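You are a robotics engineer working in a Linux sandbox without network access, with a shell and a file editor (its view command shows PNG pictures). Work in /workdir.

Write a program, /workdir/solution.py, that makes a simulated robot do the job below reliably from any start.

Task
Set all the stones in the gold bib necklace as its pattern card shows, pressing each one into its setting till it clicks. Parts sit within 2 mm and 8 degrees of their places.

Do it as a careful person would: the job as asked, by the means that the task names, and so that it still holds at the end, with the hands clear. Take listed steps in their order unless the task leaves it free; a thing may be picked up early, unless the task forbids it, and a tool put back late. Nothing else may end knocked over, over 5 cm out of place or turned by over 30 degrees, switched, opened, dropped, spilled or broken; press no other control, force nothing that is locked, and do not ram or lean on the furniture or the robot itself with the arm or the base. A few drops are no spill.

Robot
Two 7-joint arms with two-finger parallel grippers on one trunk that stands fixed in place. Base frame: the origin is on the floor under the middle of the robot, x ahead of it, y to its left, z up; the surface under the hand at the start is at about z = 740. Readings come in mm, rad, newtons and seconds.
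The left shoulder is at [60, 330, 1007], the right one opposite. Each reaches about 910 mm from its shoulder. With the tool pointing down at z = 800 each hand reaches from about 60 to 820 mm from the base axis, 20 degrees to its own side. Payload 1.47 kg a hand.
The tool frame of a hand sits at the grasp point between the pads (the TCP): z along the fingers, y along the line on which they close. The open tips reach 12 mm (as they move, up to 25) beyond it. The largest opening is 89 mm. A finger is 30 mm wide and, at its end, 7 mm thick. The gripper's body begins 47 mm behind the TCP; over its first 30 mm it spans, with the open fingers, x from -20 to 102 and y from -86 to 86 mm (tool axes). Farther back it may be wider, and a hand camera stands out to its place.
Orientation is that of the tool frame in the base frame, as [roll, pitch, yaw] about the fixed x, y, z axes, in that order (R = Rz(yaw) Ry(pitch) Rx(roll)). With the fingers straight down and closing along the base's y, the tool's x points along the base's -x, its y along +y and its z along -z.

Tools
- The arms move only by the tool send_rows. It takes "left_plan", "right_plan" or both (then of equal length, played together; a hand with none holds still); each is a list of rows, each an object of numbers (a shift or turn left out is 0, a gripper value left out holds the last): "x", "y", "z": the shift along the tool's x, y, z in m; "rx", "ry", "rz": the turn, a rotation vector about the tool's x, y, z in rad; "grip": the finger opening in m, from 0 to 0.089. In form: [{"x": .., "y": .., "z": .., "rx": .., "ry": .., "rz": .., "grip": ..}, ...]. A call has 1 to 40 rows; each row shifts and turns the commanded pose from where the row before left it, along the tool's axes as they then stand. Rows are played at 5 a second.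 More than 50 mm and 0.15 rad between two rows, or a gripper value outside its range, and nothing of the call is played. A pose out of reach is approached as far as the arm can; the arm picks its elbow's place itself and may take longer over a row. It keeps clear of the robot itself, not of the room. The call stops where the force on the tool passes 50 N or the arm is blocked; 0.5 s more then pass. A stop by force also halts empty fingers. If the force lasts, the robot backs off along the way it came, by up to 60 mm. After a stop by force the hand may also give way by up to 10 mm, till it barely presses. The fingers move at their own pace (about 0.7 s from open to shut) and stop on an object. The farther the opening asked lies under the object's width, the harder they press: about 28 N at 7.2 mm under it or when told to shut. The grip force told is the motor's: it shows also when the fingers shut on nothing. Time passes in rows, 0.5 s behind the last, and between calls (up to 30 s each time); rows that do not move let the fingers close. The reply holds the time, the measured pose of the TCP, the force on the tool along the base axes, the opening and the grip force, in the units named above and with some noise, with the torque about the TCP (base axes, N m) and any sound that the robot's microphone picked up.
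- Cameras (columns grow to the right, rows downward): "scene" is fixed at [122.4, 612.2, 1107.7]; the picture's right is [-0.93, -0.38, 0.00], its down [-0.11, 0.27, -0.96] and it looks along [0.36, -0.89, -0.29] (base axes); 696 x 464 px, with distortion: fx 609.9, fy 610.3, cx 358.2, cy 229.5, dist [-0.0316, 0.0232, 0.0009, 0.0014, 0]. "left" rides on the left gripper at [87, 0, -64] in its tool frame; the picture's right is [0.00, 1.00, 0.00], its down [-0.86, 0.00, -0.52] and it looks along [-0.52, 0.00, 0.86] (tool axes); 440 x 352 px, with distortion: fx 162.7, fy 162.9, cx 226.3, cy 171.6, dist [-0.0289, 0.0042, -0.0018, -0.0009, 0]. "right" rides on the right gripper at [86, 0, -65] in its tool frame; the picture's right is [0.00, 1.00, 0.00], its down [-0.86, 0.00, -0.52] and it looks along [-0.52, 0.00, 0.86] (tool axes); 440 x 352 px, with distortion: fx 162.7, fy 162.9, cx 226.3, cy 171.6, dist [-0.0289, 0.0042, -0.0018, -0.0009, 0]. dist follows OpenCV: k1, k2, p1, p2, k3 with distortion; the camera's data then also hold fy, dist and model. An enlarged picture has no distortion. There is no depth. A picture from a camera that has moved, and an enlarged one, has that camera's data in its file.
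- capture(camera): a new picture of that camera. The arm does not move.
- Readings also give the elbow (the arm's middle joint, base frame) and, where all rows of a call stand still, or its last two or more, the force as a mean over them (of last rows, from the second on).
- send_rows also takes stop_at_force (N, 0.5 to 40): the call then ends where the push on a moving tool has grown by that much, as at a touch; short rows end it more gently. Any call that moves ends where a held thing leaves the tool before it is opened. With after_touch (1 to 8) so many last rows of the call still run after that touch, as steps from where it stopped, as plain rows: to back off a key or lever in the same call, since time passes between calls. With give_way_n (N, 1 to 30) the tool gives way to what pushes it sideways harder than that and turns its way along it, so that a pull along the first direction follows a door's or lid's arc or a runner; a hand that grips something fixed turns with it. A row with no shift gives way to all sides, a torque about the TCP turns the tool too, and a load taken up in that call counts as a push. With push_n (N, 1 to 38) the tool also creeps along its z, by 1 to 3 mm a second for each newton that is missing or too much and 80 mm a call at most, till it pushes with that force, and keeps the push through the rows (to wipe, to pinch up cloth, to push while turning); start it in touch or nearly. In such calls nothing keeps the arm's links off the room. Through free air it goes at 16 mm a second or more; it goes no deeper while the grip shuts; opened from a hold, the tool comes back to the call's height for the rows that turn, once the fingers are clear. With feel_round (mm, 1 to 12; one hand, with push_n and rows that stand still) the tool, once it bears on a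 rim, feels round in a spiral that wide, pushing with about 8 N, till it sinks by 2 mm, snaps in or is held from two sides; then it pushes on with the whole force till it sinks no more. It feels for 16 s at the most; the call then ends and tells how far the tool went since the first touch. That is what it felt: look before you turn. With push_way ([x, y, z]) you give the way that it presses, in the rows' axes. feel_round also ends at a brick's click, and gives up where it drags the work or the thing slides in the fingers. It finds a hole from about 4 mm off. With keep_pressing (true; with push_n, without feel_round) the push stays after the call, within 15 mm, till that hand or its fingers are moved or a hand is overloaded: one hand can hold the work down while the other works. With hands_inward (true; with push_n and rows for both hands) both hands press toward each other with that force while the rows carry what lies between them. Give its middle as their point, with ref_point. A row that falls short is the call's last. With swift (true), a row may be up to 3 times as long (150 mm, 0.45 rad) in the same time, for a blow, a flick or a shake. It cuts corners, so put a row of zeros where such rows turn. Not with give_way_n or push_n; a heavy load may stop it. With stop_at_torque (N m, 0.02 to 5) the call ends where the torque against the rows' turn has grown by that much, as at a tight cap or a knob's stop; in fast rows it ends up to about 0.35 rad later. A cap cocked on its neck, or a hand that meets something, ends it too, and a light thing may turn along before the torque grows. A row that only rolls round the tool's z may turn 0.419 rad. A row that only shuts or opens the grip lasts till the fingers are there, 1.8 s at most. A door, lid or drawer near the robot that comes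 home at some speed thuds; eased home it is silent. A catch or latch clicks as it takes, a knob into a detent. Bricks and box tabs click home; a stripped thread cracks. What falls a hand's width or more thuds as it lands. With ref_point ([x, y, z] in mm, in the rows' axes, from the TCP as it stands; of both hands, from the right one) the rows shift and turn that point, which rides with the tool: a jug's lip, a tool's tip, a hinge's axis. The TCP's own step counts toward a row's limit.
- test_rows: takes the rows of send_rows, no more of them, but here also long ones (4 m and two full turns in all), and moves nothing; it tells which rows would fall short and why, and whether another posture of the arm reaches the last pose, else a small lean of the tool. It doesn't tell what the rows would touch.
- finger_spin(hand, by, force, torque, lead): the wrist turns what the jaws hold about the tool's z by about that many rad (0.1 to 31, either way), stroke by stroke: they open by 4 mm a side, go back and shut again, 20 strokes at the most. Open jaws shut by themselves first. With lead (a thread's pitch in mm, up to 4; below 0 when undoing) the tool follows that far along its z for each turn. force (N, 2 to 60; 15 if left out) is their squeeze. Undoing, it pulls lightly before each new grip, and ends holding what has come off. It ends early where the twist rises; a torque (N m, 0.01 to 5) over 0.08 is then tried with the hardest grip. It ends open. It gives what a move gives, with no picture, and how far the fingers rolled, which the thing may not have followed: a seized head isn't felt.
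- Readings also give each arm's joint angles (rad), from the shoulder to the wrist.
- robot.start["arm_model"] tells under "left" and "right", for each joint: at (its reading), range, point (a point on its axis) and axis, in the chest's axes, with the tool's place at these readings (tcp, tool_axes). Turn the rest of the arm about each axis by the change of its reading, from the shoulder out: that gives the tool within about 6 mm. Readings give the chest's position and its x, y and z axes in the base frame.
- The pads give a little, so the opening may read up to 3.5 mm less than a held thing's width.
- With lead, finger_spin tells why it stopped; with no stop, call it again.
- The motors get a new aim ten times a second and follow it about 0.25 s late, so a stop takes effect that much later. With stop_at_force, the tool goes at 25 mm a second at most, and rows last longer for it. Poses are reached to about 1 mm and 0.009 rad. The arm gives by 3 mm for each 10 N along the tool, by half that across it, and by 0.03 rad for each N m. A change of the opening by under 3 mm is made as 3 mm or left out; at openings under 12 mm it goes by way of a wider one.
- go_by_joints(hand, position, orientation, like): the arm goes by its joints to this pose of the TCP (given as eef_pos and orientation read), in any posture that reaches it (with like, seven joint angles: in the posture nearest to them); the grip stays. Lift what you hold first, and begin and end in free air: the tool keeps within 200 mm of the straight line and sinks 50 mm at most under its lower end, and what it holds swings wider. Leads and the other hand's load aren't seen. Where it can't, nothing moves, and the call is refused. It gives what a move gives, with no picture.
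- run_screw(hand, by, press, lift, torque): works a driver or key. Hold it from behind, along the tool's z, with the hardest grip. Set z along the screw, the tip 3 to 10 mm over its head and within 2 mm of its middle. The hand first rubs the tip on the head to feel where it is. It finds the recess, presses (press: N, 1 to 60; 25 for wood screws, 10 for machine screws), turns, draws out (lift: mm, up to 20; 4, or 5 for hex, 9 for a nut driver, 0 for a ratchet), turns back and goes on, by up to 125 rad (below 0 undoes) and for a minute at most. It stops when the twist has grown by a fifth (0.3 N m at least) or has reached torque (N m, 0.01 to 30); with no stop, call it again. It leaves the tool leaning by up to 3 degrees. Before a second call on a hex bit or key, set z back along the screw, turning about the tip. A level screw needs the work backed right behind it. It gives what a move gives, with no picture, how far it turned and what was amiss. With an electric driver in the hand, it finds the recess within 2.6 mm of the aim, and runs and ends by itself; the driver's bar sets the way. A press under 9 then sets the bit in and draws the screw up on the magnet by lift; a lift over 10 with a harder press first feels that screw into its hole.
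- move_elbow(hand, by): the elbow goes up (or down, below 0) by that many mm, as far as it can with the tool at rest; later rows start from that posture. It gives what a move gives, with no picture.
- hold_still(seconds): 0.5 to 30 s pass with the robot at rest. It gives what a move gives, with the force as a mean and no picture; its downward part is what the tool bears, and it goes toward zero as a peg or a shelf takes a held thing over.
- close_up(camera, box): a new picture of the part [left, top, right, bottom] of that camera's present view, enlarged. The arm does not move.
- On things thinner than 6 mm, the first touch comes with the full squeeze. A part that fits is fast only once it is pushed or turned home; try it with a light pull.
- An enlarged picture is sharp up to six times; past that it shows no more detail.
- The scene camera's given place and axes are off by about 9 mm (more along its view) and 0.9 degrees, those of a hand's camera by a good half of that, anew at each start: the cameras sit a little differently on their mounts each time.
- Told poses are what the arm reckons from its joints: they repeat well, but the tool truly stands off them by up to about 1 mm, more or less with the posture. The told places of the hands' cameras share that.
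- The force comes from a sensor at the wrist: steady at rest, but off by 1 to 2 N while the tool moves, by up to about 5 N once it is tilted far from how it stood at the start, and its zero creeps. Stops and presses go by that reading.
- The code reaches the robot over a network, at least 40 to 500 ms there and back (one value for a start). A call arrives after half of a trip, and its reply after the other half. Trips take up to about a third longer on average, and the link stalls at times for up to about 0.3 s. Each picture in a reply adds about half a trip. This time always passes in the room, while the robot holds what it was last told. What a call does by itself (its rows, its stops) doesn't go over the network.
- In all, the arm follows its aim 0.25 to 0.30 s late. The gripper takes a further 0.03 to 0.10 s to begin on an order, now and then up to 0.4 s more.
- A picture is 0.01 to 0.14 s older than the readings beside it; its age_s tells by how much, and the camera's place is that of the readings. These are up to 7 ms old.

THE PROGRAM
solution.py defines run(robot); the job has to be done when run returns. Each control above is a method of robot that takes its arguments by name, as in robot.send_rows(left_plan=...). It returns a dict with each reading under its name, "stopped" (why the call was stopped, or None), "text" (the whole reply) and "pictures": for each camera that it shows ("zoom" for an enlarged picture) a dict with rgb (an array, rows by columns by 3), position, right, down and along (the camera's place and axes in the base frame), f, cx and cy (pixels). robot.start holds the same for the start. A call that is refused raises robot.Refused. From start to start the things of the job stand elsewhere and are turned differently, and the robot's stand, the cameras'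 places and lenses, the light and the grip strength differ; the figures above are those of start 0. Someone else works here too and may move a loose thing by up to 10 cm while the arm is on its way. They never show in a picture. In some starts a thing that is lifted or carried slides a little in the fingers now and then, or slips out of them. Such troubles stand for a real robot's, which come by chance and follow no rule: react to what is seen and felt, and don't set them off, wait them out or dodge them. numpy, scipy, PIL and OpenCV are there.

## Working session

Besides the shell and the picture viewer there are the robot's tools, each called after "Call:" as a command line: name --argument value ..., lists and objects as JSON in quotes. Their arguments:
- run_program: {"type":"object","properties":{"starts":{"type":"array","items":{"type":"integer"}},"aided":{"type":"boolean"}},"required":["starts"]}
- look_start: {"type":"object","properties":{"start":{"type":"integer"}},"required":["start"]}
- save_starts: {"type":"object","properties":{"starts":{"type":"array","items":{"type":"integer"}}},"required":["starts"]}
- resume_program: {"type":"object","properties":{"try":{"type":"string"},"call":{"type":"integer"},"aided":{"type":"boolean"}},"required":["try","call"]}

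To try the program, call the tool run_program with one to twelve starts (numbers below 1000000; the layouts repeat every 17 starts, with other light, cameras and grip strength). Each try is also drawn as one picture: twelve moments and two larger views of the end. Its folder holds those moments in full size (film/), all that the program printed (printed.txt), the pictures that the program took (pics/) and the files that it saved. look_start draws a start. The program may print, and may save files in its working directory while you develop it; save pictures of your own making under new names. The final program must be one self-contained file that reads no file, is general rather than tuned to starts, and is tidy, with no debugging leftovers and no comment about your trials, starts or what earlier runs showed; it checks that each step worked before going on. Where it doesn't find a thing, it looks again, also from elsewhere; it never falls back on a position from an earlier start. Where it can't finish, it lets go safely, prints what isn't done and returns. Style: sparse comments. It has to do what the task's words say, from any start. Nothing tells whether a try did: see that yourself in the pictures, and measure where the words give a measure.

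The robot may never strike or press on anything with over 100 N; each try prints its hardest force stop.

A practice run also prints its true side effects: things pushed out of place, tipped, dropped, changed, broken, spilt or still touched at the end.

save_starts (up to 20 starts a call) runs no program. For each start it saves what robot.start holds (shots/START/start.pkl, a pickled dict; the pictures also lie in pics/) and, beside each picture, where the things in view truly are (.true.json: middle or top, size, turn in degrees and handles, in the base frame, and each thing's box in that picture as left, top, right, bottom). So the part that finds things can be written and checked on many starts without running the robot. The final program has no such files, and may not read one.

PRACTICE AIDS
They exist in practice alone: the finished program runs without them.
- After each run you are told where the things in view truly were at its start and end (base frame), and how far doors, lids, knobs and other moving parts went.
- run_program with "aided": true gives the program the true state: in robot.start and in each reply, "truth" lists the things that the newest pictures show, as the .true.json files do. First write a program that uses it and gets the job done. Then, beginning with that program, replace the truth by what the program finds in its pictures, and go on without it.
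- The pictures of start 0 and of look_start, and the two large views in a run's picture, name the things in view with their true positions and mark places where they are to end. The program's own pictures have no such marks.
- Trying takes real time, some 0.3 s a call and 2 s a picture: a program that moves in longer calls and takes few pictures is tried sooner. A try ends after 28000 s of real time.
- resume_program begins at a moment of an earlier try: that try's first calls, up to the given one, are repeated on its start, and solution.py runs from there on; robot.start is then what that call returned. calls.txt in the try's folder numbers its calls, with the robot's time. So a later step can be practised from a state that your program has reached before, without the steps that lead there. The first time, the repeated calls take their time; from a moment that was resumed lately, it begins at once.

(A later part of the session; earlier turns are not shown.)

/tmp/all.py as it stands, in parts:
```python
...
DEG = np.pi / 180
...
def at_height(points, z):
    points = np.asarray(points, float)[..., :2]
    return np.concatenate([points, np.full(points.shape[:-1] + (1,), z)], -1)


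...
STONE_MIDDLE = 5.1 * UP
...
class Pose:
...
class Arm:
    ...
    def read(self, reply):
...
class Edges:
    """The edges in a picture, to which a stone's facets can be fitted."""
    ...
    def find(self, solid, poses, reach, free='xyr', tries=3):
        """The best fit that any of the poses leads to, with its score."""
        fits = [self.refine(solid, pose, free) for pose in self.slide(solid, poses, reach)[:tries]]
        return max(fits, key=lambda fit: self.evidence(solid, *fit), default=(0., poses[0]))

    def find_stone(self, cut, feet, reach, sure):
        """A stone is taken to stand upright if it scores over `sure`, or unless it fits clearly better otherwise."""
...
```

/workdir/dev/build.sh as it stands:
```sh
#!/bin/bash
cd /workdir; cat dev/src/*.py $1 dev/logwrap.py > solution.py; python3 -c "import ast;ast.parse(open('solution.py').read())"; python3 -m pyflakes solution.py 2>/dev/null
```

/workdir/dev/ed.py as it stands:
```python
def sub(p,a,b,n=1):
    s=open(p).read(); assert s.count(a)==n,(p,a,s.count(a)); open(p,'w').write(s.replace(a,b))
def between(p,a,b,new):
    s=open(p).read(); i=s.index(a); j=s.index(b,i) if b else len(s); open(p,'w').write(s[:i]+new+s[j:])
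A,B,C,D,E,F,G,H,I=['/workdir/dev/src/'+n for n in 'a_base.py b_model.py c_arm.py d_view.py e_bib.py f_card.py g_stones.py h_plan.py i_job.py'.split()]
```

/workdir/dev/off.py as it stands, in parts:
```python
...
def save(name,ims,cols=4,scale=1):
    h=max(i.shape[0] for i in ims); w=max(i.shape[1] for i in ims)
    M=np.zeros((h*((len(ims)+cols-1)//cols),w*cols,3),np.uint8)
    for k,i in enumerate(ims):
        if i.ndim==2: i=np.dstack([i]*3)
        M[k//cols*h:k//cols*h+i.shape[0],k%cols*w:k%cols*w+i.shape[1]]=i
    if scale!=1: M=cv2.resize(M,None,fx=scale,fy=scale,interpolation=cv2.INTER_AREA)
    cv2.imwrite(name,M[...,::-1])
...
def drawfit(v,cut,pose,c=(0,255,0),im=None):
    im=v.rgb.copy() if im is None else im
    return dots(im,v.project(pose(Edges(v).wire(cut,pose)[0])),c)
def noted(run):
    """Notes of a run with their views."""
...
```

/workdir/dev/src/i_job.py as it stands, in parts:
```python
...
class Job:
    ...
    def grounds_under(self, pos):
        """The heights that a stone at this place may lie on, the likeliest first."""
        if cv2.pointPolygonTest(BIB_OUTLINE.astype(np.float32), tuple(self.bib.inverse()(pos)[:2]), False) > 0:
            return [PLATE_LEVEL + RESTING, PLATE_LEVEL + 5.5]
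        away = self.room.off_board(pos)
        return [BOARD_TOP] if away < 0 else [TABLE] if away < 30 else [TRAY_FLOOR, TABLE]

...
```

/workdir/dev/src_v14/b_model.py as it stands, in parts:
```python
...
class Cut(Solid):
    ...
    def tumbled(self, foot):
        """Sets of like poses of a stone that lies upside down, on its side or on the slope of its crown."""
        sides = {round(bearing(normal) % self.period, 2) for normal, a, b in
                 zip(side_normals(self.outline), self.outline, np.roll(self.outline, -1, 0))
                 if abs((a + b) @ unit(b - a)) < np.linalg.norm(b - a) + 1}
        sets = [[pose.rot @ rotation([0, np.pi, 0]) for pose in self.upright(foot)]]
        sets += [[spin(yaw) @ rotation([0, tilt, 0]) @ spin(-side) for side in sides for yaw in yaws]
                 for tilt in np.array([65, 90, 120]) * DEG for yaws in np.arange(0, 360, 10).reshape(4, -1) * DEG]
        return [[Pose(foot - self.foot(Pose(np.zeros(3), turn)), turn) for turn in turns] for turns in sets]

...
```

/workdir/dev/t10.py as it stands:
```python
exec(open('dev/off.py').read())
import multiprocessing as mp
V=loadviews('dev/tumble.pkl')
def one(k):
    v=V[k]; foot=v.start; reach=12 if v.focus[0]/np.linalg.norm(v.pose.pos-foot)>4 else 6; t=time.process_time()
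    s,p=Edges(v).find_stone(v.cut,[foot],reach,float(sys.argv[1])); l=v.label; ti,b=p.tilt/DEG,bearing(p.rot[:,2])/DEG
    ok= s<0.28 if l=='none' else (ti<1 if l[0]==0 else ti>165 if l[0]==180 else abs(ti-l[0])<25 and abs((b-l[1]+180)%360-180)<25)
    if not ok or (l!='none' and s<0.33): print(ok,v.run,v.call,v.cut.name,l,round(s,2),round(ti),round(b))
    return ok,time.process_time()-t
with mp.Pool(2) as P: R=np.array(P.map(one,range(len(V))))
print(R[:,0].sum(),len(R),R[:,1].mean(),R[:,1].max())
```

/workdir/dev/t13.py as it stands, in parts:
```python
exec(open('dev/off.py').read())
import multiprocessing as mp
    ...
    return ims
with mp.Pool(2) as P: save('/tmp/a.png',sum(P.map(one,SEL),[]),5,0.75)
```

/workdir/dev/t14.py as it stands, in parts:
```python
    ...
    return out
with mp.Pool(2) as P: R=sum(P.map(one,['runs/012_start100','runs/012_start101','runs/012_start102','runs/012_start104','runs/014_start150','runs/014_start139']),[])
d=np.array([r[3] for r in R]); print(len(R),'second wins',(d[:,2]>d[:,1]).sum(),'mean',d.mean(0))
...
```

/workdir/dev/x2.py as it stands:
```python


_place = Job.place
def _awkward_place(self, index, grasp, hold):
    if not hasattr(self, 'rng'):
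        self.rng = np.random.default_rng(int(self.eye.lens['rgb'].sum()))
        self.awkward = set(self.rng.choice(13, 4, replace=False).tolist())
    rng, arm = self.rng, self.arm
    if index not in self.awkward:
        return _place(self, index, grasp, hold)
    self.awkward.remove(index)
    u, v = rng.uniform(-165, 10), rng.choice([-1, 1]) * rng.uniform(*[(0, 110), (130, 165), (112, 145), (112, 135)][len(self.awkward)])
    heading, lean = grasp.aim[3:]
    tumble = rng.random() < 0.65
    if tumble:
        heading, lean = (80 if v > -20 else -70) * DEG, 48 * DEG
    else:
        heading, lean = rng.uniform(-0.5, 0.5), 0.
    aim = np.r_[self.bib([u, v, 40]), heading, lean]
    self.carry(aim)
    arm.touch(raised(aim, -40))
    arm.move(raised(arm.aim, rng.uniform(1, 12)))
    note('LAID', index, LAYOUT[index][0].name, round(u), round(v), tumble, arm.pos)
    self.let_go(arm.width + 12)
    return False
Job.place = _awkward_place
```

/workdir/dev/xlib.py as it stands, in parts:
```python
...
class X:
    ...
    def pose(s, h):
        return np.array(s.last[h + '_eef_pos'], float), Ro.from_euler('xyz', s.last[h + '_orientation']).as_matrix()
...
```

```bash
cd /workdir; cat > dev/t15.py <<'EOF'
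exec(open('dev/off.py').read())
import multiprocessing as mp
def one(a):
    run,calls=a; L,V=noted(run); out=[]
    for v in V:
        if v.a[0]!='close' or v.call not in calls: continue
        foot=v.a[3]-v.a[4]
        sc,p=Edges(v).find_stone(v.cut,[at_height(foot,z) for z in (764.8,768.5)],12,0.62)
        print(run[-3:],v.call,round(float(sc),2),round(p.tilt/DEG),v.cut.foot(p).round(1),'was',round(float(v.a[2]),2),round(v.fit.tilt/DEG))
        im=drawfit(v,v.cut,p,(255,0,0)); cv2.putText(im,f'{run[-3:]}:{v.call} {sc:.2f} t{p.tilt/DEG:.0f}',(5,24),0,.8,(255,255,0),2); out.append(im)
    return out
with mp.Pool(2) as P: R=sum(P.map(one,[('runs/014_start150',[617,664,788,925,967,1006,1088,1090]),('runs/014_start139',[683,710,747,762])]),[])
save('/tmp/a.png',R,4,0.8)
EOF
OMP_NUM_THREADS=1 python3 dev/t15.py
```

```text
139 683 0.59 126 [ 524.4 -327.8  764.8] was 0.59 126
139 710 0.65 122 [ 524.6 -328.   764.7] was 0.65 122
139 747 0.48 178 [ 515.  -330.7  764.6] was 0.48 178
139 762 0.22 0 [ 511.5 -328.3  768.5] was 0.18 0
```

View /tmp/a.png

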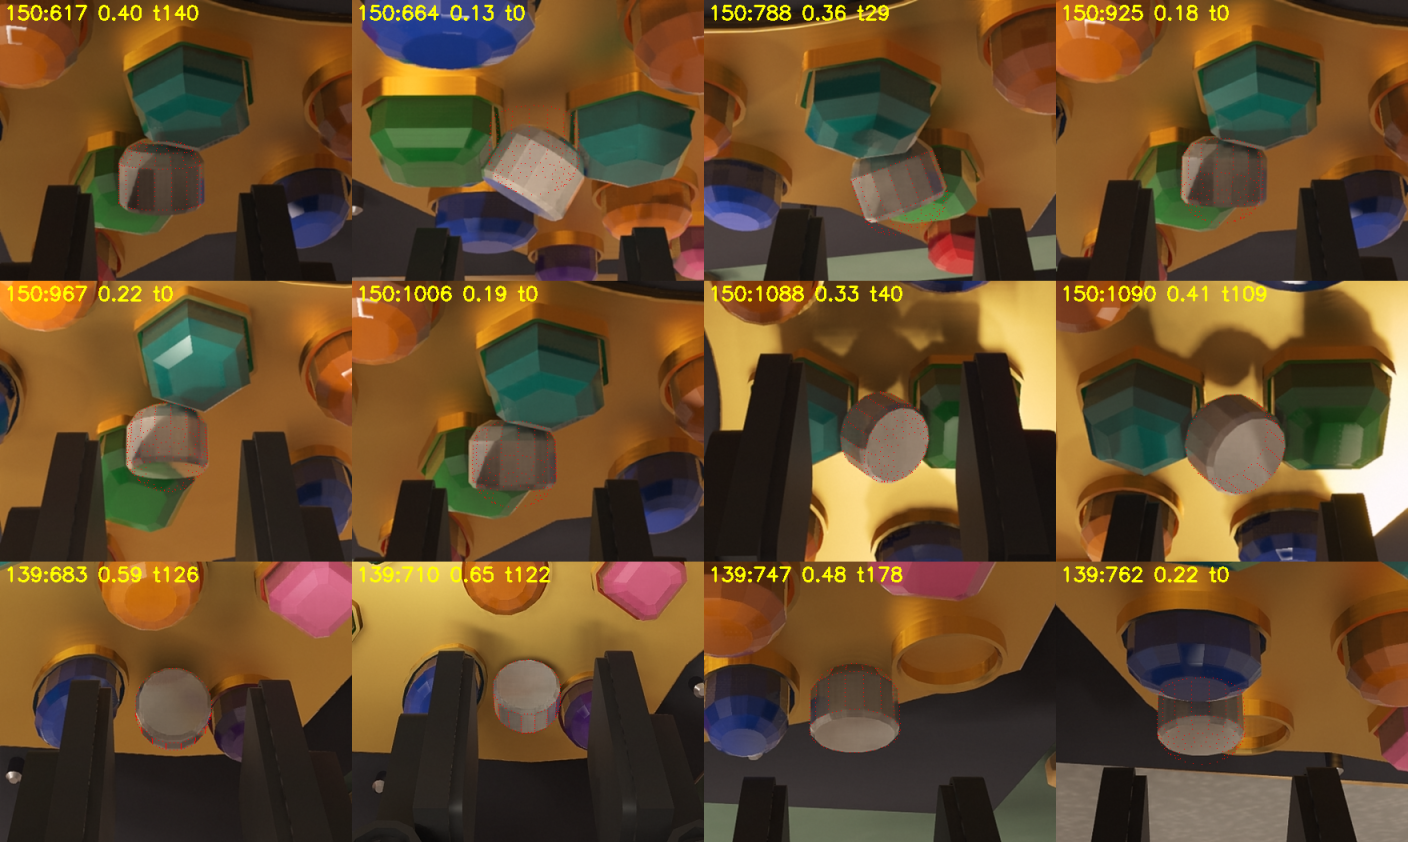

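```bash
cd /workdir; cat > dev/t16.py <<'EOF'
exec(open('dev/off.py').read())
L,V=noted('runs/014_start150'); V={v.call:v for v in V if v.a[0]=='close'}
seed=V[662].fit; cut=V[662].cut; cam=V[662].pose.pos; print(cut.foot(seed),seed.tilt/DEG,cam)
for c in [617,664,788,925,967,1006,1088,1090]:
    v=V[c]; E=Edges(v); row=[]
    for dz in (0,2,4,6,8,10):
        ray=seed(STONE_MIDDLE)-cam; p=Pose(seed.pos+ray*dz/ray[2],seed.rot)
        sc,q=E.find(cut,[p],12,'xyrab'); row.append(f'{sc:.2f} t{q.tilt/DEG:.0f} {(cut.foot(q)-cut.foot(seed)).round()}')
    print(c,' | '.join(row))
EOF
OMP_NUM_THREADS=1 python3 dev/t16.py
```

```text
[ 572.439 -274.053  765.244] 150.2560898832255 [ 666.28  -185.684 1083.612]
617 0.41 t138 [-2. -1. -0.] | 0.46 t137 [ 2. -1.  2.] | 0.38 t140 [4. 0. 4.] | 0.34 t141 [6. 1. 6.] | 0.28 t144 [9. 3. 8.] | 0.25 t148 [11.  4. 10.]
664 0.38 t150 [ 0. -4. -0.] | 0.51 t148 [0. 1. 2.] | 0.39 t148 [0. 5. 4.] | 0.33 t147 [1. 9. 6.] | 0.30 t146 [-0. 15.  8.] | 0.23 t145 [ 0. 19. 10.]
788 0.35 t143 [-2.  1. -0.] | 0.45 t148 [1. 0. 2.] | 0.27 t151 [ 4. -1.  4.] | 0.24 t146 [10. -2.  6.] | 0.28 t148 [13. -3.  8.] | 0.20 t151 [17. -4. 10.]
925 0.29 t133 [-2. -0. -0.] | 0.37 t140 [0. 0. 2.] | 0.34 t143 [3. 1. 4.] | 0.30 t148 [5. 3. 6.] | 0.30 t152 [8. 4. 8.] | 0.22 t156 [10.  5. 10.]
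967 0.45 t152 [-1. -0.  0.] | 0.53 t150 [0. 0. 2.] | 0.50 t148 [2. 1. 4.] | 0.39 t148 [3. 1. 6.] | 0.37 t147 [5. 2. 8.] | 0.30 t143 [ 6.  3. 10.]
1006 0.35 t145 [-2. -1. -0.] | 0.45 t147 [1. 0. 2.] | 0.37 t149 [3. 1. 4.] | 0.30 t151 [5. 2. 6.] | 0.30 t151 [8. 3. 8.] | 0.24 t154 [10.  4. 10.]
1088 0.52 t147 [-0.  1. -0.] | 0.53 t146 [-0. -0.  2.] | 0.37 t144 [-0. -2.  4.] | 0.33 t142 [-0. -3.  6.] | 0.30 t142 [-0. -5.  8.] | 0.27 t141 [ 0. -5. 10.]
1090 0.48 t146 [-0.  2. -0.] | 0.58 t146 [-0. -0.  2.] | 0.37 t144 [-0. -2.  4.] | 0.29 t143 [ 0. -4.  6.] | 0.25 t141 [ 0. -5.  8.] | 0.21 t158 [-1. -8. 10.]
```

```bash
cd /workdir; python3 - <<'EOF'
exec(open('dev/ed.py').read())
sub(B,"np.array([65, 90, 120])","np.array([65, 90, 120, 150])")
sub(B,"a stone that lies upside down, on its side or on the slope of its crown.","a stone that lies upside down, on its side or aslant.")
sub(I,"PLATE_LEVEL + 5.5]","PLATE_LEVEL + 4.5]")
sub('dev/t15.py',"768.5","767.5")
sub('dev/t15.py',"round(v.fit.tilt/DEG))","round(v.fit.tilt/DEG),flush=True)")
EOF
OMP_NUM_THREADS=1 python3 dev/t15.py; OMP_NUM_THREADS=1 timeout 500 python3 dev/t10.py 0.62 | tail -8
```

```text
139 683 0.59 126 [ 524.4 -327.8  764.8] was 0.59 126
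150 617 0.46 138 [ 574.2 -274.5  767.1] was 0.4 140
139 710 0.65 122 [ 524.6 -328.   764.7] was 0.65 122
150 664 0.51 148 [ 572.6 -272.8  767.4] was 0.13 0
139 747 0.48 178 [ 515.  -330.7  764.6] was 0.48 178
150 788 0.44 149 [ 573.6 -274.   767.5] was 0.13 0
150 925 0.4 156 [ 571.8 -274.   767.6] was 0.17 0
139 762 0.25 0 [ 511.8 -330.2  767.5] was 0.18 0
150 967 0.53 149 [ 572.7 -273.5  767.5] was 0.2 0
150 1006 0.45 147 [ 573.3 -273.7  767.4] was 0.17 0
150 1088 0.46 142 [ 572.2 -274.4  767.2] was 0.33 40
150 1090 0.57 146 [ 572.2 -274.4  767.3] was 0.41 109
True 104 28 small round (0, 0) 0.32 0 0
True 105 35 small round (0, 0) 0.31 0 0
141.0 141 1.0951479496524823 2.9132820500000065
```

```bash
cd /workdir; cp -r dev/src dev/src_v15; dev/build.sh dev/x2.py
```

```text
(no output)
```

Call:
run_program --starts '[139,145,147,150,144,153,155,157,160,163]'

```text
start 139: the program ran to its end; ended at 1712 s after 1042 calls; force stops 0; side effects: none; picture: runs/015_start139/film.png
truly, at the start (base frame, mm): teardrop stone middle [511.0, -434.0, 750.0], turned -92.0 degrees; square stone middle [524.0, -100.0, 750.0], turned -84.0 degrees; hexagon stone middle [460.0, -482.0, 750.0], turned -92.0 degrees; oval stone middle [420.0, -60.0, 750.0], turned -84.0 degrees; oval stone middle [559.0, -486.0, 750.0], turned -92.0 degrees; round stone middle [474.0, -105.0, 750.0], turned -84.0 degrees; round stone middle [611.0, -438.0, 750.0], turned -92.0 degrees; round stone middle [462.0, -432.0, 750.0], turned -92.0 degrees; round stone middle [569.0, -45.0, 750.0], turned -84.0 degrees; square stone middle [519.0, -50.0, 750.0], turned -84.0 degrees; square stone middle [510.0, -484.0, 750.0], turned -92.0 degrees; round stone middle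 [561.0, -436.0, 750.0], turned -92.0 degrees; round stone middle [425.0, -110.0, 750.0], turned -84.0 degrees; yarn peg middle [502.0, 35.0, 801.0], turned -90.0 degrees; yarn peg middle [550.0, 35.0, 801.0], turned -90.0 degrees; winding handle middle [454.0, 35.0, 778.0], turned -90.0 degrees
truly, at the end (base frame, mm): teardrop stone middle [467.0, -278.0, 769.0], turned -90.0 degrees; square stone middle [506.0, -277.0, 769.0], turned -89.0 degrees; hexagon stone middle [540.0, -276.0, 769.0], turned -89.0 degrees; oval stone middle [511.0, -239.0, 769.0], turned -88.0 degrees; oval stone middle [513.0, -314.0, 769.0], turned 91.0 degrees; round stone middle [547.0, -308.0, 769.0], turned -22.0 degrees; round stone middle [546.0, -244.0, 769.0], turned -89.0 degrees; round stone middle [529.0, -205.0, 769.0], turned -88.0 degrees; round stone middle [532.0, -348.0, 769.0], turned -89.0 degrees; square stone middle [564.0, -217.0, 769.0], turned -89.0 degrees; square stone middle [566.0, -335.0, 769.0], turned -89.0 degrees; round stone middle [591.0, -199.0, 769.0], turned -88.0 degrees; round stone middle [594.0, -352.0, 769.0], turned 23.0 degrees; bib necklace middle [568.0, -276.0, 763.0], turned -89.0 degrees; stone tray middle [535.0, -459.0, 744.0], turned -92.0 degrees; stone tray middle [498.0, -76.0, 744.0], turned -84.0 degrees
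All stones are set.
calls 1043 clock 1712.0 elbow y -376.9 -144.9 cpu 338

start 145: the program ran to its end; ended at 1326 s after 813 calls; force stops 0; side effects: none; picture: runs/015_start145/film.png
truly, at the start (base frame, mm): teardrop stone middle [548.0, -406.0, 750.0], turned -87.0 degrees; square stone middle [587.0, -65.0, 750.0], turned -91.0 degrees; hexagon stone middle [501.0, -459.0, 750.0], turned -87.0 degrees; oval stone middle [488.0, -14.0, 750.0], turned -91.0 degrees; oval stone middle [601.0, -453.0, 750.0], turned -87.0 degrees; round stone middle [537.0, -64.0, 750.0], turned -91.0 degrees; round stone middle [648.0, -401.0, 750.0], turned -87.0 degrees; round stone middle [498.0, -409.0, 750.0], turned -87.0 degrees; round stone middle [638.0, -16.0, 750.0], turned -91.0 degrees; square stone middle [588.0, -15.0, 750.0], turned -91.0 degrees; square stone middle [551.0, -456.0, 750.0], turned -87.0 degrees; round stone middle [598.0, -404.0, 750.0], turned -87.0 degrees; round stone middle [487.0, -64.0, 750.0], turned -91.0 degrees; yarn peg middle [552.0, 85.0, 801.0], turned -90.0 degrees; winding handle middle [504.0, 85.0, 778.0], turned -90.0 degrees; yarn peg middle [600.0, 85.0, 801.0], turned -90.0 degrees
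truly, at the end (base frame, mm): teardrop stone middle [517.0, -221.0, 769.0], turned -91.0 degrees; square stone middle [555.0, -222.0, 769.0], turned -92.0 degrees; hexagon stone middle [589.0, -223.0, 769.0], turned -92.0 degrees; oval stone middle [563.0, -185.0, 769.0], turned -91.0 degrees; oval stone middle [561.0, -260.0, 769.0], turned -92.0 degrees; round stone middle [595.0, -255.0, 769.0], turned -91.0 degrees; round stone middle [597.0, -191.0, 769.0], turned -91.0 degrees; round stone middle [582.0, -151.0, 769.0], turned -91.0 degrees; round stone middle [578.0, -294.0, 769.0], turned -115.0 degrees; square stone middle [616.0, -165.0, 769.0], turned -93.0 degrees; square stone middle [613.0, -283.0, 769.0], turned 88.0 degrees; round stone middle [640.0, -301.0, 769.0], turned 133.0 degrees; round stone middle [644.0, -148.0, 769.0], turned -91.0 degrees; bib necklace middle [618.0, -224.0, 763.0], turned -92.0 degrees; stone tray middle [565.0, -42.0, 744.0], turned -91.0 degrees; stone tray middle [575.0, -431.0, 744.0], turned -87.0 degrees
All stones are set.
calls 814 clock 1326.3 elbow y -344.1 -131.1 cpu 190

start 147: the program ran to its end; ended at 1543 s after 896 calls; force stops 0; side effects: none; picture: runs/015_start147/film.png
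truly, at the start (base frame, mm): teardrop stone middle [636.0, -362.0, 750.0], turned -95.0 degrees; square stone middle [568.0, -4.0, 750.0], turned -89.0 degrees; hexagon stone middle [581.0, -407.0, 750.0], turned -95.0 degrees; oval stone middle [467.0, 44.0, 750.0], turned -89.0 degrees; oval stone middle [681.0, -416.0, 750.0], turned -95.0 degrees; round stone middle [518.0, -5.0, 750.0], turned -89.0 degrees; round stone middle [735.0, -371.0, 750.0], turned -95.0 degrees; round stone middle [586.0, -357.0, 750.0], turned -95.0 degrees; round stone middle [617.0, 47.0, 750.0], turned -89.0 degrees; square stone middle [567.0, 46.0, 750.0], turned -89.0 degrees; square stone middle [631.0, -412.0, 750.0], turned -95.0 degrees; round stone middle [685.0, -367.0, 750.0], turned -95.0 degrees; round stone middle [468.0, -6.0, 750.0], turned -89.0 degrees; yarn peg middle [552.0, 135.0, 801.0], turned -90.0 degrees; winding handle middle [504.0, 135.0, 778.0], turned -90.0 degrees; yarn peg middle [600.0, 135.0, 801.0], turned -90.0 degrees
truly, at the end (base frame, mm): teardrop stone middle [638.0, -175.0, 768.0], turned 71.0 degrees; square stone middle [552.0, -178.0, 769.0], turned -88.0 degrees; hexagon stone middle [586.0, -177.0, 769.0], turned -88.0 degrees; oval stone middle [560.0, -215.0, 769.0], turned -87.0 degrees; oval stone middle [557.0, -140.0, 769.0], turned -88.0 degrees; round stone middle [592.0, -144.0, 769.0], turned -87.0 degrees; round stone middle [594.0, -208.0, 769.0], turned -22.0 degrees; round stone middle [574.0, -106.0, 769.0], turned -89.0 degrees; round stone middle [580.0, -248.0, 769.0], turned -88.0 degrees; square stone middle [614.0, -235.0, 769.0], turned -88.0 degrees; square stone middle [609.0, -117.0, 769.0], turned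 -88.0 degrees; round stone middle [642.0, -251.0, 769.0], turned -70.0 degrees; round stone middle [636.0, -98.0, 769.0], turned -88.0 degrees; bib necklace middle [615.0, -176.0, 763.0], turned -88.0 degrees; stone tray middle [545.0, 22.0, 744.0], turned -89.0 degrees; stone tray middle [659.0, -390.0, 744.0], turned -95.0 degrees
Not set: the teardrop stone at [-155.    0.] on the bib
calls 897 clock 1543.0 elbow y -334.3 -126.0 cpu 206

start 150: the program ran to its end; ended at 2806 s after 1873 calls; force stops 0; side effects: none; picture: runs/015_start150/film.png
truly, at the start (base frame, mm): teardrop stone middle [498.0, -442.0, 750.0], turned -103.0 degrees; square stone middle [541.0, -111.0, 750.0], turned -89.0 degrees; hexagon stone middle [438.0, -479.0, 750.0], turned -103.0 degrees; oval stone middle [441.0, -63.0, 750.0], turned -89.0 degrees; oval stone middle [535.0, -502.0, 750.0], turned -103.0 degrees; round stone middle [491.0, -112.0, 750.0], turned -89.0 degrees; round stone middle [595.0, -464.0, 750.0], turned -103.0 degrees; round stone middle [449.0, -430.0, 750.0], turned -103.0 degrees; round stone middle [591.0, -60.0, 750.0], turned -89.0 degrees; square stone middle [541.0, -61.0, 750.0], turned -89.0 degrees; square stone middle [487.0, -490.0, 750.0], turned -103.0 degrees; round stone middle [547.0, -453.0, 750.0], turned -103.0 degrees; round stone middle [441.0, -113.0, 750.0], turned -89.0 degrees; yarn peg middle [552.0, 35.0, 801.0], turned -90.0 degrees; winding handle middle [504.0, 35.0, 778.0], turned -90.0 degrees; yarn peg middle [600.0, 35.0, 801.0], turned -90.0 degrees
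truly, at the end (base frame, mm): teardrop stone middle [641.0, -275.0, 768.0], turned -180.0 degrees; square stone middle [555.0, -277.0, 769.0], turned -89.0 degrees; hexagon stone middle [589.0, -276.0, 769.0], turned -89.0 degrees; oval stone middle [561.0, -239.0, 769.0], turned -89.0 degrees; oval stone middle [562.0, -314.0, 769.0], turned -89.0 degrees; round stone middle [595.0, -244.0, 769.0], turned -89.0 degrees; round stone middle [596.0, -308.0, 769.0], turned -111.0 degrees; round stone middle [579.0, -205.0, 769.0], turned -111.0 degrees; round stone middle [581.0, -348.0, 769.0], turned -22.0 degrees; square stone middle [615.0, -335.0, 769.0], turned -89.0 degrees; square stone middle [613.0, -217.0, 769.0], turned -89.0 degrees; round stone middle [643.0, -352.0, 769.0], turned -112.0 degrees; round stone middle [641.0, -199.0, 769.0], turned -89.0 degrees; bib necklace middle [617.0, -276.0, 763.0], turned -89.0 degrees; stone tray middle [519.0, -86.0, 744.0], turned -89.0 degrees; stone tray middle [518.0, -472.0, 744.0], turned -103.0 degrees
Not set: the teardrop stone at [-155.    0.] on the bib
calls 1874 clock 2805.8 elbow y -382.2 -154.0 cpu 1031

start 144: the program ran to its end; ended at 1072 s after 622 calls; force stops 0; side effects: none; picture: runs/015_start144/film.png
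truly, at the start (base frame, mm): teardrop stone middle [489.0, -344.0, 750.0], turned -101.0 degrees; square stone middle [539.0, -11.0, 750.0], turned -89.0 degrees; hexagon stone middle [431.0, -384.0, 750.0], turned -101.0 degrees; oval stone middle [439.0, 38.0, 750.0], turned -89.0 degrees; oval stone middle [529.0, -403.0, 750.0], turned -101.0 degrees; round stone middle [489.0, -12.0, 750.0], turned -89.0 degrees; round stone middle [587.0, -363.0, 750.0], turned -101.0 degrees; round stone middle [440.0, -335.0, 750.0], turned -101.0 degrees; round stone middle [589.0, 39.0, 750.0], turned -89.0 degrees; square stone middle [539.0, 39.0, 750.0], turned -89.0 degrees; square stone middle [480.0, -393.0, 750.0], turned -101.0 degrees; round stone middle [538.0, -354.0, 750.0], turned -101.0 degrees; round stone middle [439.0, -12.0, 750.0], turned -89.0 degrees; yarn peg middle [502.0, 135.0, 801.0], turned -90.0 degrees; winding handle middle [454.0, 135.0, 778.0], turned -90.0 degrees; yarn peg middle [550.0, 135.0, 801.0], turned -90.0 degrees
truly, at the end (base frame, mm): teardrop stone middle [465.0, -174.0, 769.0], turned -89.0 degrees; square stone middle [504.0, -174.0, 769.0], turned 1.0 degrees; hexagon stone middle [538.0, -173.0, 769.0], turned -149.0 degrees; oval stone middle [510.0, -136.0, 769.0], turned -88.0 degrees; oval stone middle [511.0, -211.0, 769.0], turned 90.0 degrees; round stone middle [545.0, -205.0, 769.0], turned -91.0 degrees; round stone middle [544.0, -141.0, 769.0], turned -85.0 degrees; round stone middle [528.0, -102.0, 769.0], turned -89.0 degrees; round stone middle [530.0, -245.0, 769.0], turned -1.0 degrees; square stone middle [562.0, -114.0, 769.0], turned -89.0 degrees; square stone middle [564.0, -232.0, 769.0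], turned -89.0 degrees; round stone middle [592.0, -249.0, 769.0], turned -89.0 degrees; round stone middle [589.0, -96.0, 769.0], turned -89.0 degrees; bib necklace middle [566.0, -173.0, 763.0], turned -89.0 degrees; stone tray middle [514.0, 13.0, 744.0], turned -90.0 degrees; stone tray middle [511.0, -372.0, 744.0], turned -101.0 degrees
All stones are set.
calls 623 clock 1071.7 elbow y -339.0 -141.0 cpu 94

start 153: the program ran to its end; ended at 1141 s after 723 calls; force stops 1, the hardest at 55 N; side effects: none; picture: runs/015_start153/film.png
truly, at the start (base frame, mm): teardrop stone middle [418.0, -363.0, 750.0], turned -98.0 degrees; square stone middle [405.0, -5.0, 750.0], turned -88.0 degrees; hexagon stone middle [361.0, -405.0, 750.0], turned -98.0 degrees; oval stone middle [303.0, 41.0, 750.0], turned -88.0 degrees; oval stone middle [460.0, -420.0, 750.0], turned -98.0 degrees; round stone middle [355.0, -7.0, 750.0], turned -88.0 degrees; round stone middle [517.0, -378.0, 750.0], turned -98.0 degrees; round stone middle [369.0, -356.0, 750.0], turned -98.0 degrees; round stone middle [453.0, 47.0, 750.0], turned -88.0 degrees; square stone middle [403.0, 45.0, 750.0], turned -88.0 degrees; square stone middle [411.0, -412.0, 750.0], turned -98.0 degrees; round stone middle [468.0, -370.0, 750.0], turned -98.0 degrees; round stone middle [305.0, -9.0, 750.0], turned -88.0 degrees; yarn peg middle [450.0, 135.0, 801.0], turned -90.0 degrees; yarn peg middle [498.0, 135.0, 801.0], turned -90.0 degrees; yarn peg middle [402.0, 135.0, 801.0], turned -90.0 degrees
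truly, at the end (base frame, mm): teardrop stone middle [364.0, -176.0, 769.0], turned -90.0 degrees; square stone middle [403.0, -175.0, 769.0], turned -89.0 degrees; hexagon stone middle [437.0, -175.0, 769.0], turned -90.0 degrees; oval stone middle [409.0, -138.0, 769.0], turned -90.0 degrees; oval stone middle [410.0, -213.0, 769.0], turned 91.0 degrees; round stone middle [444.0, -207.0, 769.0], turned -89.0 degrees; round stone middle [443.0, -143.0, 769.0], turned -88.0 degrees; round stone middle [426.0, -104.0, 769.0], turned -89.0 degrees; round stone middle [428.0, -247.0, 769.0], turned -45.0 degrees; square stone middle [461.0, -116.0, 769.0], turned -88.0 degrees; square stone middle [463.0, -234.0, 769.0], turned -91.0 degrees; round stone middle [491.0, -251.0, 769.0], turned -92.0 degrees; round stone middle [488.0, -98.0, 769.0], turned -111.0 degrees; bib necklace middle [465.0, -175.0, 763.0], turned -89.0 degrees; stone tray middle [380.0, 21.0, 744.0], turned -88.0 degrees; stone tray middle [440.0, -397.0, 744.0], turned -99.0 degrees
All stones are set.
calls 724 clock 1140.7 elbow y -345.1 -132.0 cpu 143

start 155: the program ran to its end; ended at 1958 s after 991 calls; force stops 0; side effects: none; picture: runs/015_start155/film.png
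truly, at the start (base frame, mm): teardrop stone middle [614.0, -344.0, 750.0], turned -87.0 degrees; square stone middle [633.0, -15.0, 750.0], turned -90.0 degrees; hexagon stone middle [566.0, -396.0, 750.0], turned -87.0 degrees; oval stone middle [534.0, 36.0, 750.0], turned -90.0 degrees; oval stone middle [666.0, -392.0, 750.0], turned -87.0 degrees; round stone middle [583.0, -14.0, 750.0], turned -90.0 degrees; round stone middle [714.0, -339.0, 750.0], turned -87.0 degrees; round stone middle [564.0, -346.0, 750.0], turned -87.0 degrees; round stone middle [684.0, 35.0, 750.0], turned -90.0 degrees; square stone middle [634.0, 35.0, 750.0], turned -90.0 degrees; square stone middle [616.0, -394.0, 750.0], turned -87.0 degrees; round stone middle [664.0, -342.0, 750.0], turned -87.0 degrees; round stone middle [533.0, -14.0, 750.0], turned -90.0 degrees; winding handle middle [554.0, 135.0, 778.0], turned -90.0 degrees; yarn peg middle [602.0, 135.0, 801.0], turned -90.0 degrees; yarn peg middle [650.0, 135.0, 801.0], turned -90.0 degrees
truly, at the end (base frame, mm): teardrop stone middle [561.0, -180.0, 769.0], turned -87.0 degrees; square stone middle [600.0, -178.0, 769.0], turned -177.0 degrees; hexagon stone middle [634.0, -176.0, 769.0], turned -86.0 degrees; oval stone middle [604.0, -140.0, 769.0], turned -87.0 degrees; oval stone middle [608.0, -216.0, 769.0], turned -87.0 degrees; round stone middle [639.0, -144.0, 769.0], turned -87.0 degrees; round stone middle [642.0, -208.0, 769.0], turned 115.0 degrees; round stone middle [621.0, -106.0, 769.0], turned -87.0 degrees; round stone middle [628.0, -248.0, 769.0], turned -87.0 degrees; square stone middle [662.0, -234.0, 769.0], turned -87.0 degrees; square stone middle [656.0, -116.0, 769.0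], turned -86.0 degrees; round stone middle [691.0, -250.0, 769.0], turned 178.0 degrees; round stone middle [682.0, -97.0, 769.0], turned -86.0 degrees; bib necklace middle [662.0, -175.0, 763.0], turned -87.0 degrees; stone tray middle [610.0, 10.0, 744.0], turned -91.0 degrees; stone tray middle [642.0, -368.0, 744.0], turned -87.0 degrees
All stones are set.
calls 992 clock 1957.8 elbow y -334.2 -144.1 cpu 178

start 157: the program ran to its end; ended at 2275 s after 1335 calls; force stops 0; side effects: none; picture: runs/015_start157/film.png
truly, at the start (base frame, mm): teardrop stone middle [588.0, -334.0, 750.0], turned -90.0 degrees; square stone middle [641.0, -8.0, 750.0], turned -84.0 degrees; hexagon stone middle [538.0, -384.0, 750.0], turned -90.0 degrees; oval stone middle [537.0, 32.0, 750.0], turned -84.0 degrees; oval stone middle [638.0, -384.0, 750.0], turned -90.0 degrees; round stone middle [592.0, -13.0, 750.0], turned -84.0 degrees; round stone middle [688.0, -335.0, 750.0], turned -90.0 degrees; round stone middle [538.0, -334.0, 750.0], turned -90.0 degrees; round stone middle [686.0, 47.0, 750.0], turned -84.0 degrees; square stone middle [636.0, 42.0, 750.0], turned -84.0 degrees; square stone middle [588.0, -384.0, 750.0], turned -90.0 degrees; round stone middle [638.0, -334.0, 750.0], turned -90.0 degrees; round stone middle [542.0, -18.0, 750.0], turned -84.0 degrees; winding handle middle [554.0, 135.0, 778.0], turned -90.0 degrees; yarn peg middle [602.0, 135.0, 801.0], turned -90.0 degrees; yarn peg middle [650.0, 135.0, 801.0], turned -90.0 degrees
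truly, at the end (base frame, mm): teardrop stone middle [606.0, -56.0, 748.0], turned -164.0 degrees; square stone middle [600.0, -172.0, 769.0], turned -94.0 degrees; hexagon stone middle [634.0, -175.0, 769.0], turned -94.0 degrees; oval stone middle [603.0, -210.0, 769.0], turned -94.0 degrees; oval stone middle [609.0, -135.0, 769.0], turned -94.0 degrees; round stone middle [642.0, -143.0, 769.0], turned -94.0 degrees; round stone middle [638.0, -207.0, 769.0], turned -117.0 degrees; round stone middle [619.0, -245.0, 769.0], turned 176.0 degrees; round stone middle [629.0, -103.0, 769.0], turned -93.0 degrees; square stone middle [663.0, -118.0, 769.0], turned -95.0 degrees; square stone middle [654.0, -235.0, 769.0], turned -94.0 degrees; round stone middle [692.0, -102.0, 769.0], turned -91.0 degrees; round stone middle [681.0, -255.0, 769.0], turned -50.0 degrees; bib necklace middle [662.0, -177.0, 763.0], turned -94.0 degrees; stone tray middle [615.0, -359.0, 744.0], turned -90.0 degrees; stone tray middle [617.0, 18.0, 744.0], turned -84.0 degrees
Not set: the teardrop stone at [-155.    0.] on the bib
calls 1336 clock 2274.5 elbow y -335.0 -129.9 cpu 726

start 160: the program ran to its end; ended at 1360 s after 709 calls; force stops 0; side effects: none; picture: runs/015_start160/film.png
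truly, at the start (base frame, mm): teardrop stone middle [571.0, -442.0, 750.0], turned -88.0 degrees; square stone middle [627.0, -106.0, 750.0], turned -92.0 degrees; hexagon stone middle [523.0, -494.0, 750.0], turned -88.0 degrees; oval stone middle [529.0, -52.0, 750.0], turned -92.0 degrees; oval stone middle [623.0, -491.0, 750.0], turned -88.0 degrees; round stone middle [577.0, -104.0, 750.0], turned -92.0 degrees; round stone middle [671.0, -439.0, 750.0], turned -88.0 degrees; round stone middle [521.0, -444.0, 750.0], turned -88.0 degrees; round stone middle [679.0, -58.0, 750.0], turned -92.0 degrees; square stone middle [629.0, -56.0, 750.0], turned -92.0 degrees; square stone middle [573.0, -492.0, 750.0], turned -88.0 degrees; round stone middle [621.0, -441.0, 750.0], turned -88.0 degrees; round stone middle [527.0, -102.0, 750.0], turned -92.0 degrees; yarn peg middle [602.0, 35.0, 801.0], turned -90.0 degrees; winding handle middle [554.0, 35.0, 778.0], turned -90.0 degrees; yarn peg middle [650.0, 35.0, 801.0], turned -90.0 degrees
truly, at the end (base frame, mm): teardrop stone middle [566.0, -274.0, 769.0], turned -90.0 degrees; square stone middle [605.0, -274.0, 769.0], turned -90.0 degrees; hexagon stone middle [639.0, -274.0, 769.0], turned -90.0 degrees; oval stone middle [611.0, -236.0, 769.0], turned -89.0 degrees; oval stone middle [612.0, -311.0, 769.0], turned 90.0 degrees; round stone middle [646.0, -306.0, 769.0], turned -90.0 degrees; round stone middle [646.0, -242.0, 769.0], turned -89.0 degrees; round stone middle [630.0, -202.0, 769.0], turned -90.0 degrees; round stone middle [630.0, -345.0, 769.0], turned -90.0 degrees; square stone middle [664.0, -333.0, 769.0], turned -90.0 degrees; square stone middle [664.0, -215.0, 769.0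], turned -90.0 degrees; round stone middle [692.0, -197.0, 769.0], turned -92.0 degrees; round stone middle [692.0, -350.0, 769.0], turned -90.0 degrees; bib necklace middle [667.0, -274.0, 763.0], turned -90.0 degrees; stone tray middle [599.0, -467.0, 744.0], turned -88.0 degrees; stone tray middle [605.0, -79.0, 744.0], turned -92.0 degrees
All stones are set.
calls 710 clock 1359.5 elbow y -499.9 -124.9 cpu 174

start 163: the program ran to its end; ended at 2489 s after 1174 calls; force stops 0; side effects: none; picture: runs/015_start163/film.png
truly, at the start (base frame, mm): teardrop stone middle [494.0, -374.0, 750.0], turned -86.0 degrees; square stone middle [579.0, -8.0, 750.0], turned -95.0 degrees; hexagon stone middle [448.0, -428.0, 750.0], turned -86.0 degrees; oval stone middle [484.0, 50.0, 750.0], turned -95.0 degrees; oval stone middle [547.0, -420.0, 750.0], turned -86.0 degrees; round stone middle [530.0, -4.0, 750.0], turned -95.0 degrees; round stone middle [593.0, -366.0, 750.0], turned -86.0 degrees; round stone middle [444.0, -378.0, 750.0], turned -86.0 degrees; round stone middle [633.0, 38.0, 750.0], turned -95.0 degrees; square stone middle [583.0, 42.0, 750.0], turned -95.0 degrees; square stone middle [498.0, -424.0, 750.0], turned -86.0 degrees; round stone middle [543.0, -370.0, 750.0], turned -86.0 degrees; round stone middle [480.0, 0.0, 750.0], turned -95.0 degrees; stone tray middle [521.0, -397.0, 744.0], turned -86.0 degrees; winding handle middle [504.0, 135.0, 778.0], turned -90.0 degrees; yarn peg middle [552.0, 135.0, 801.0], turned -90.0 degrees
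truly, at the end (base frame, mm): teardrop stone middle [638.0, -177.0, 768.0], turned 0.0 degrees; square stone middle [552.0, -176.0, 769.0], turned -90.0 degrees; hexagon stone middle [586.0, -177.0, 769.0], turned -90.0 degrees; oval stone middle [558.0, -139.0, 769.0], turned -93.0 degrees; oval stone middle [558.0, -214.0, 769.0], turned 90.0 degrees; round stone middle [592.0, -145.0, 769.0], turned -91.0 degrees; round stone middle [592.0, -209.0, 769.0], turned 108.0 degrees; round stone middle [576.0, -248.0, 769.0], turned -91.0 degrees; round stone middle [577.0, -105.0, 769.0], turned -90.0 degrees; square stone middle [610.0, -236.0, 769.0], turned -91.0 degrees; square stone middle [611.0, -118.0, 769.0], turned -178.0 degrees; round stone middle [638.0, -254.0, 769.0], turned -91.0 degrees; round stone middle [639.0, -101.0, 769.0], turned -89.0 degrees; bib necklace middle [614.0, -177.0, 763.0], turned -90.0 degrees; stone tray middle [558.0, 20.0, 744.0], turned -95.0 degrees; stone tray middle [521.0, -397.0, 744.0], turned -86.0 degrees
Not set: the teardrop stone at [-155.    0.] on the bib
calls 1175 clock 2489.2 elbow y -343.9 -133.9 cpu 424
```

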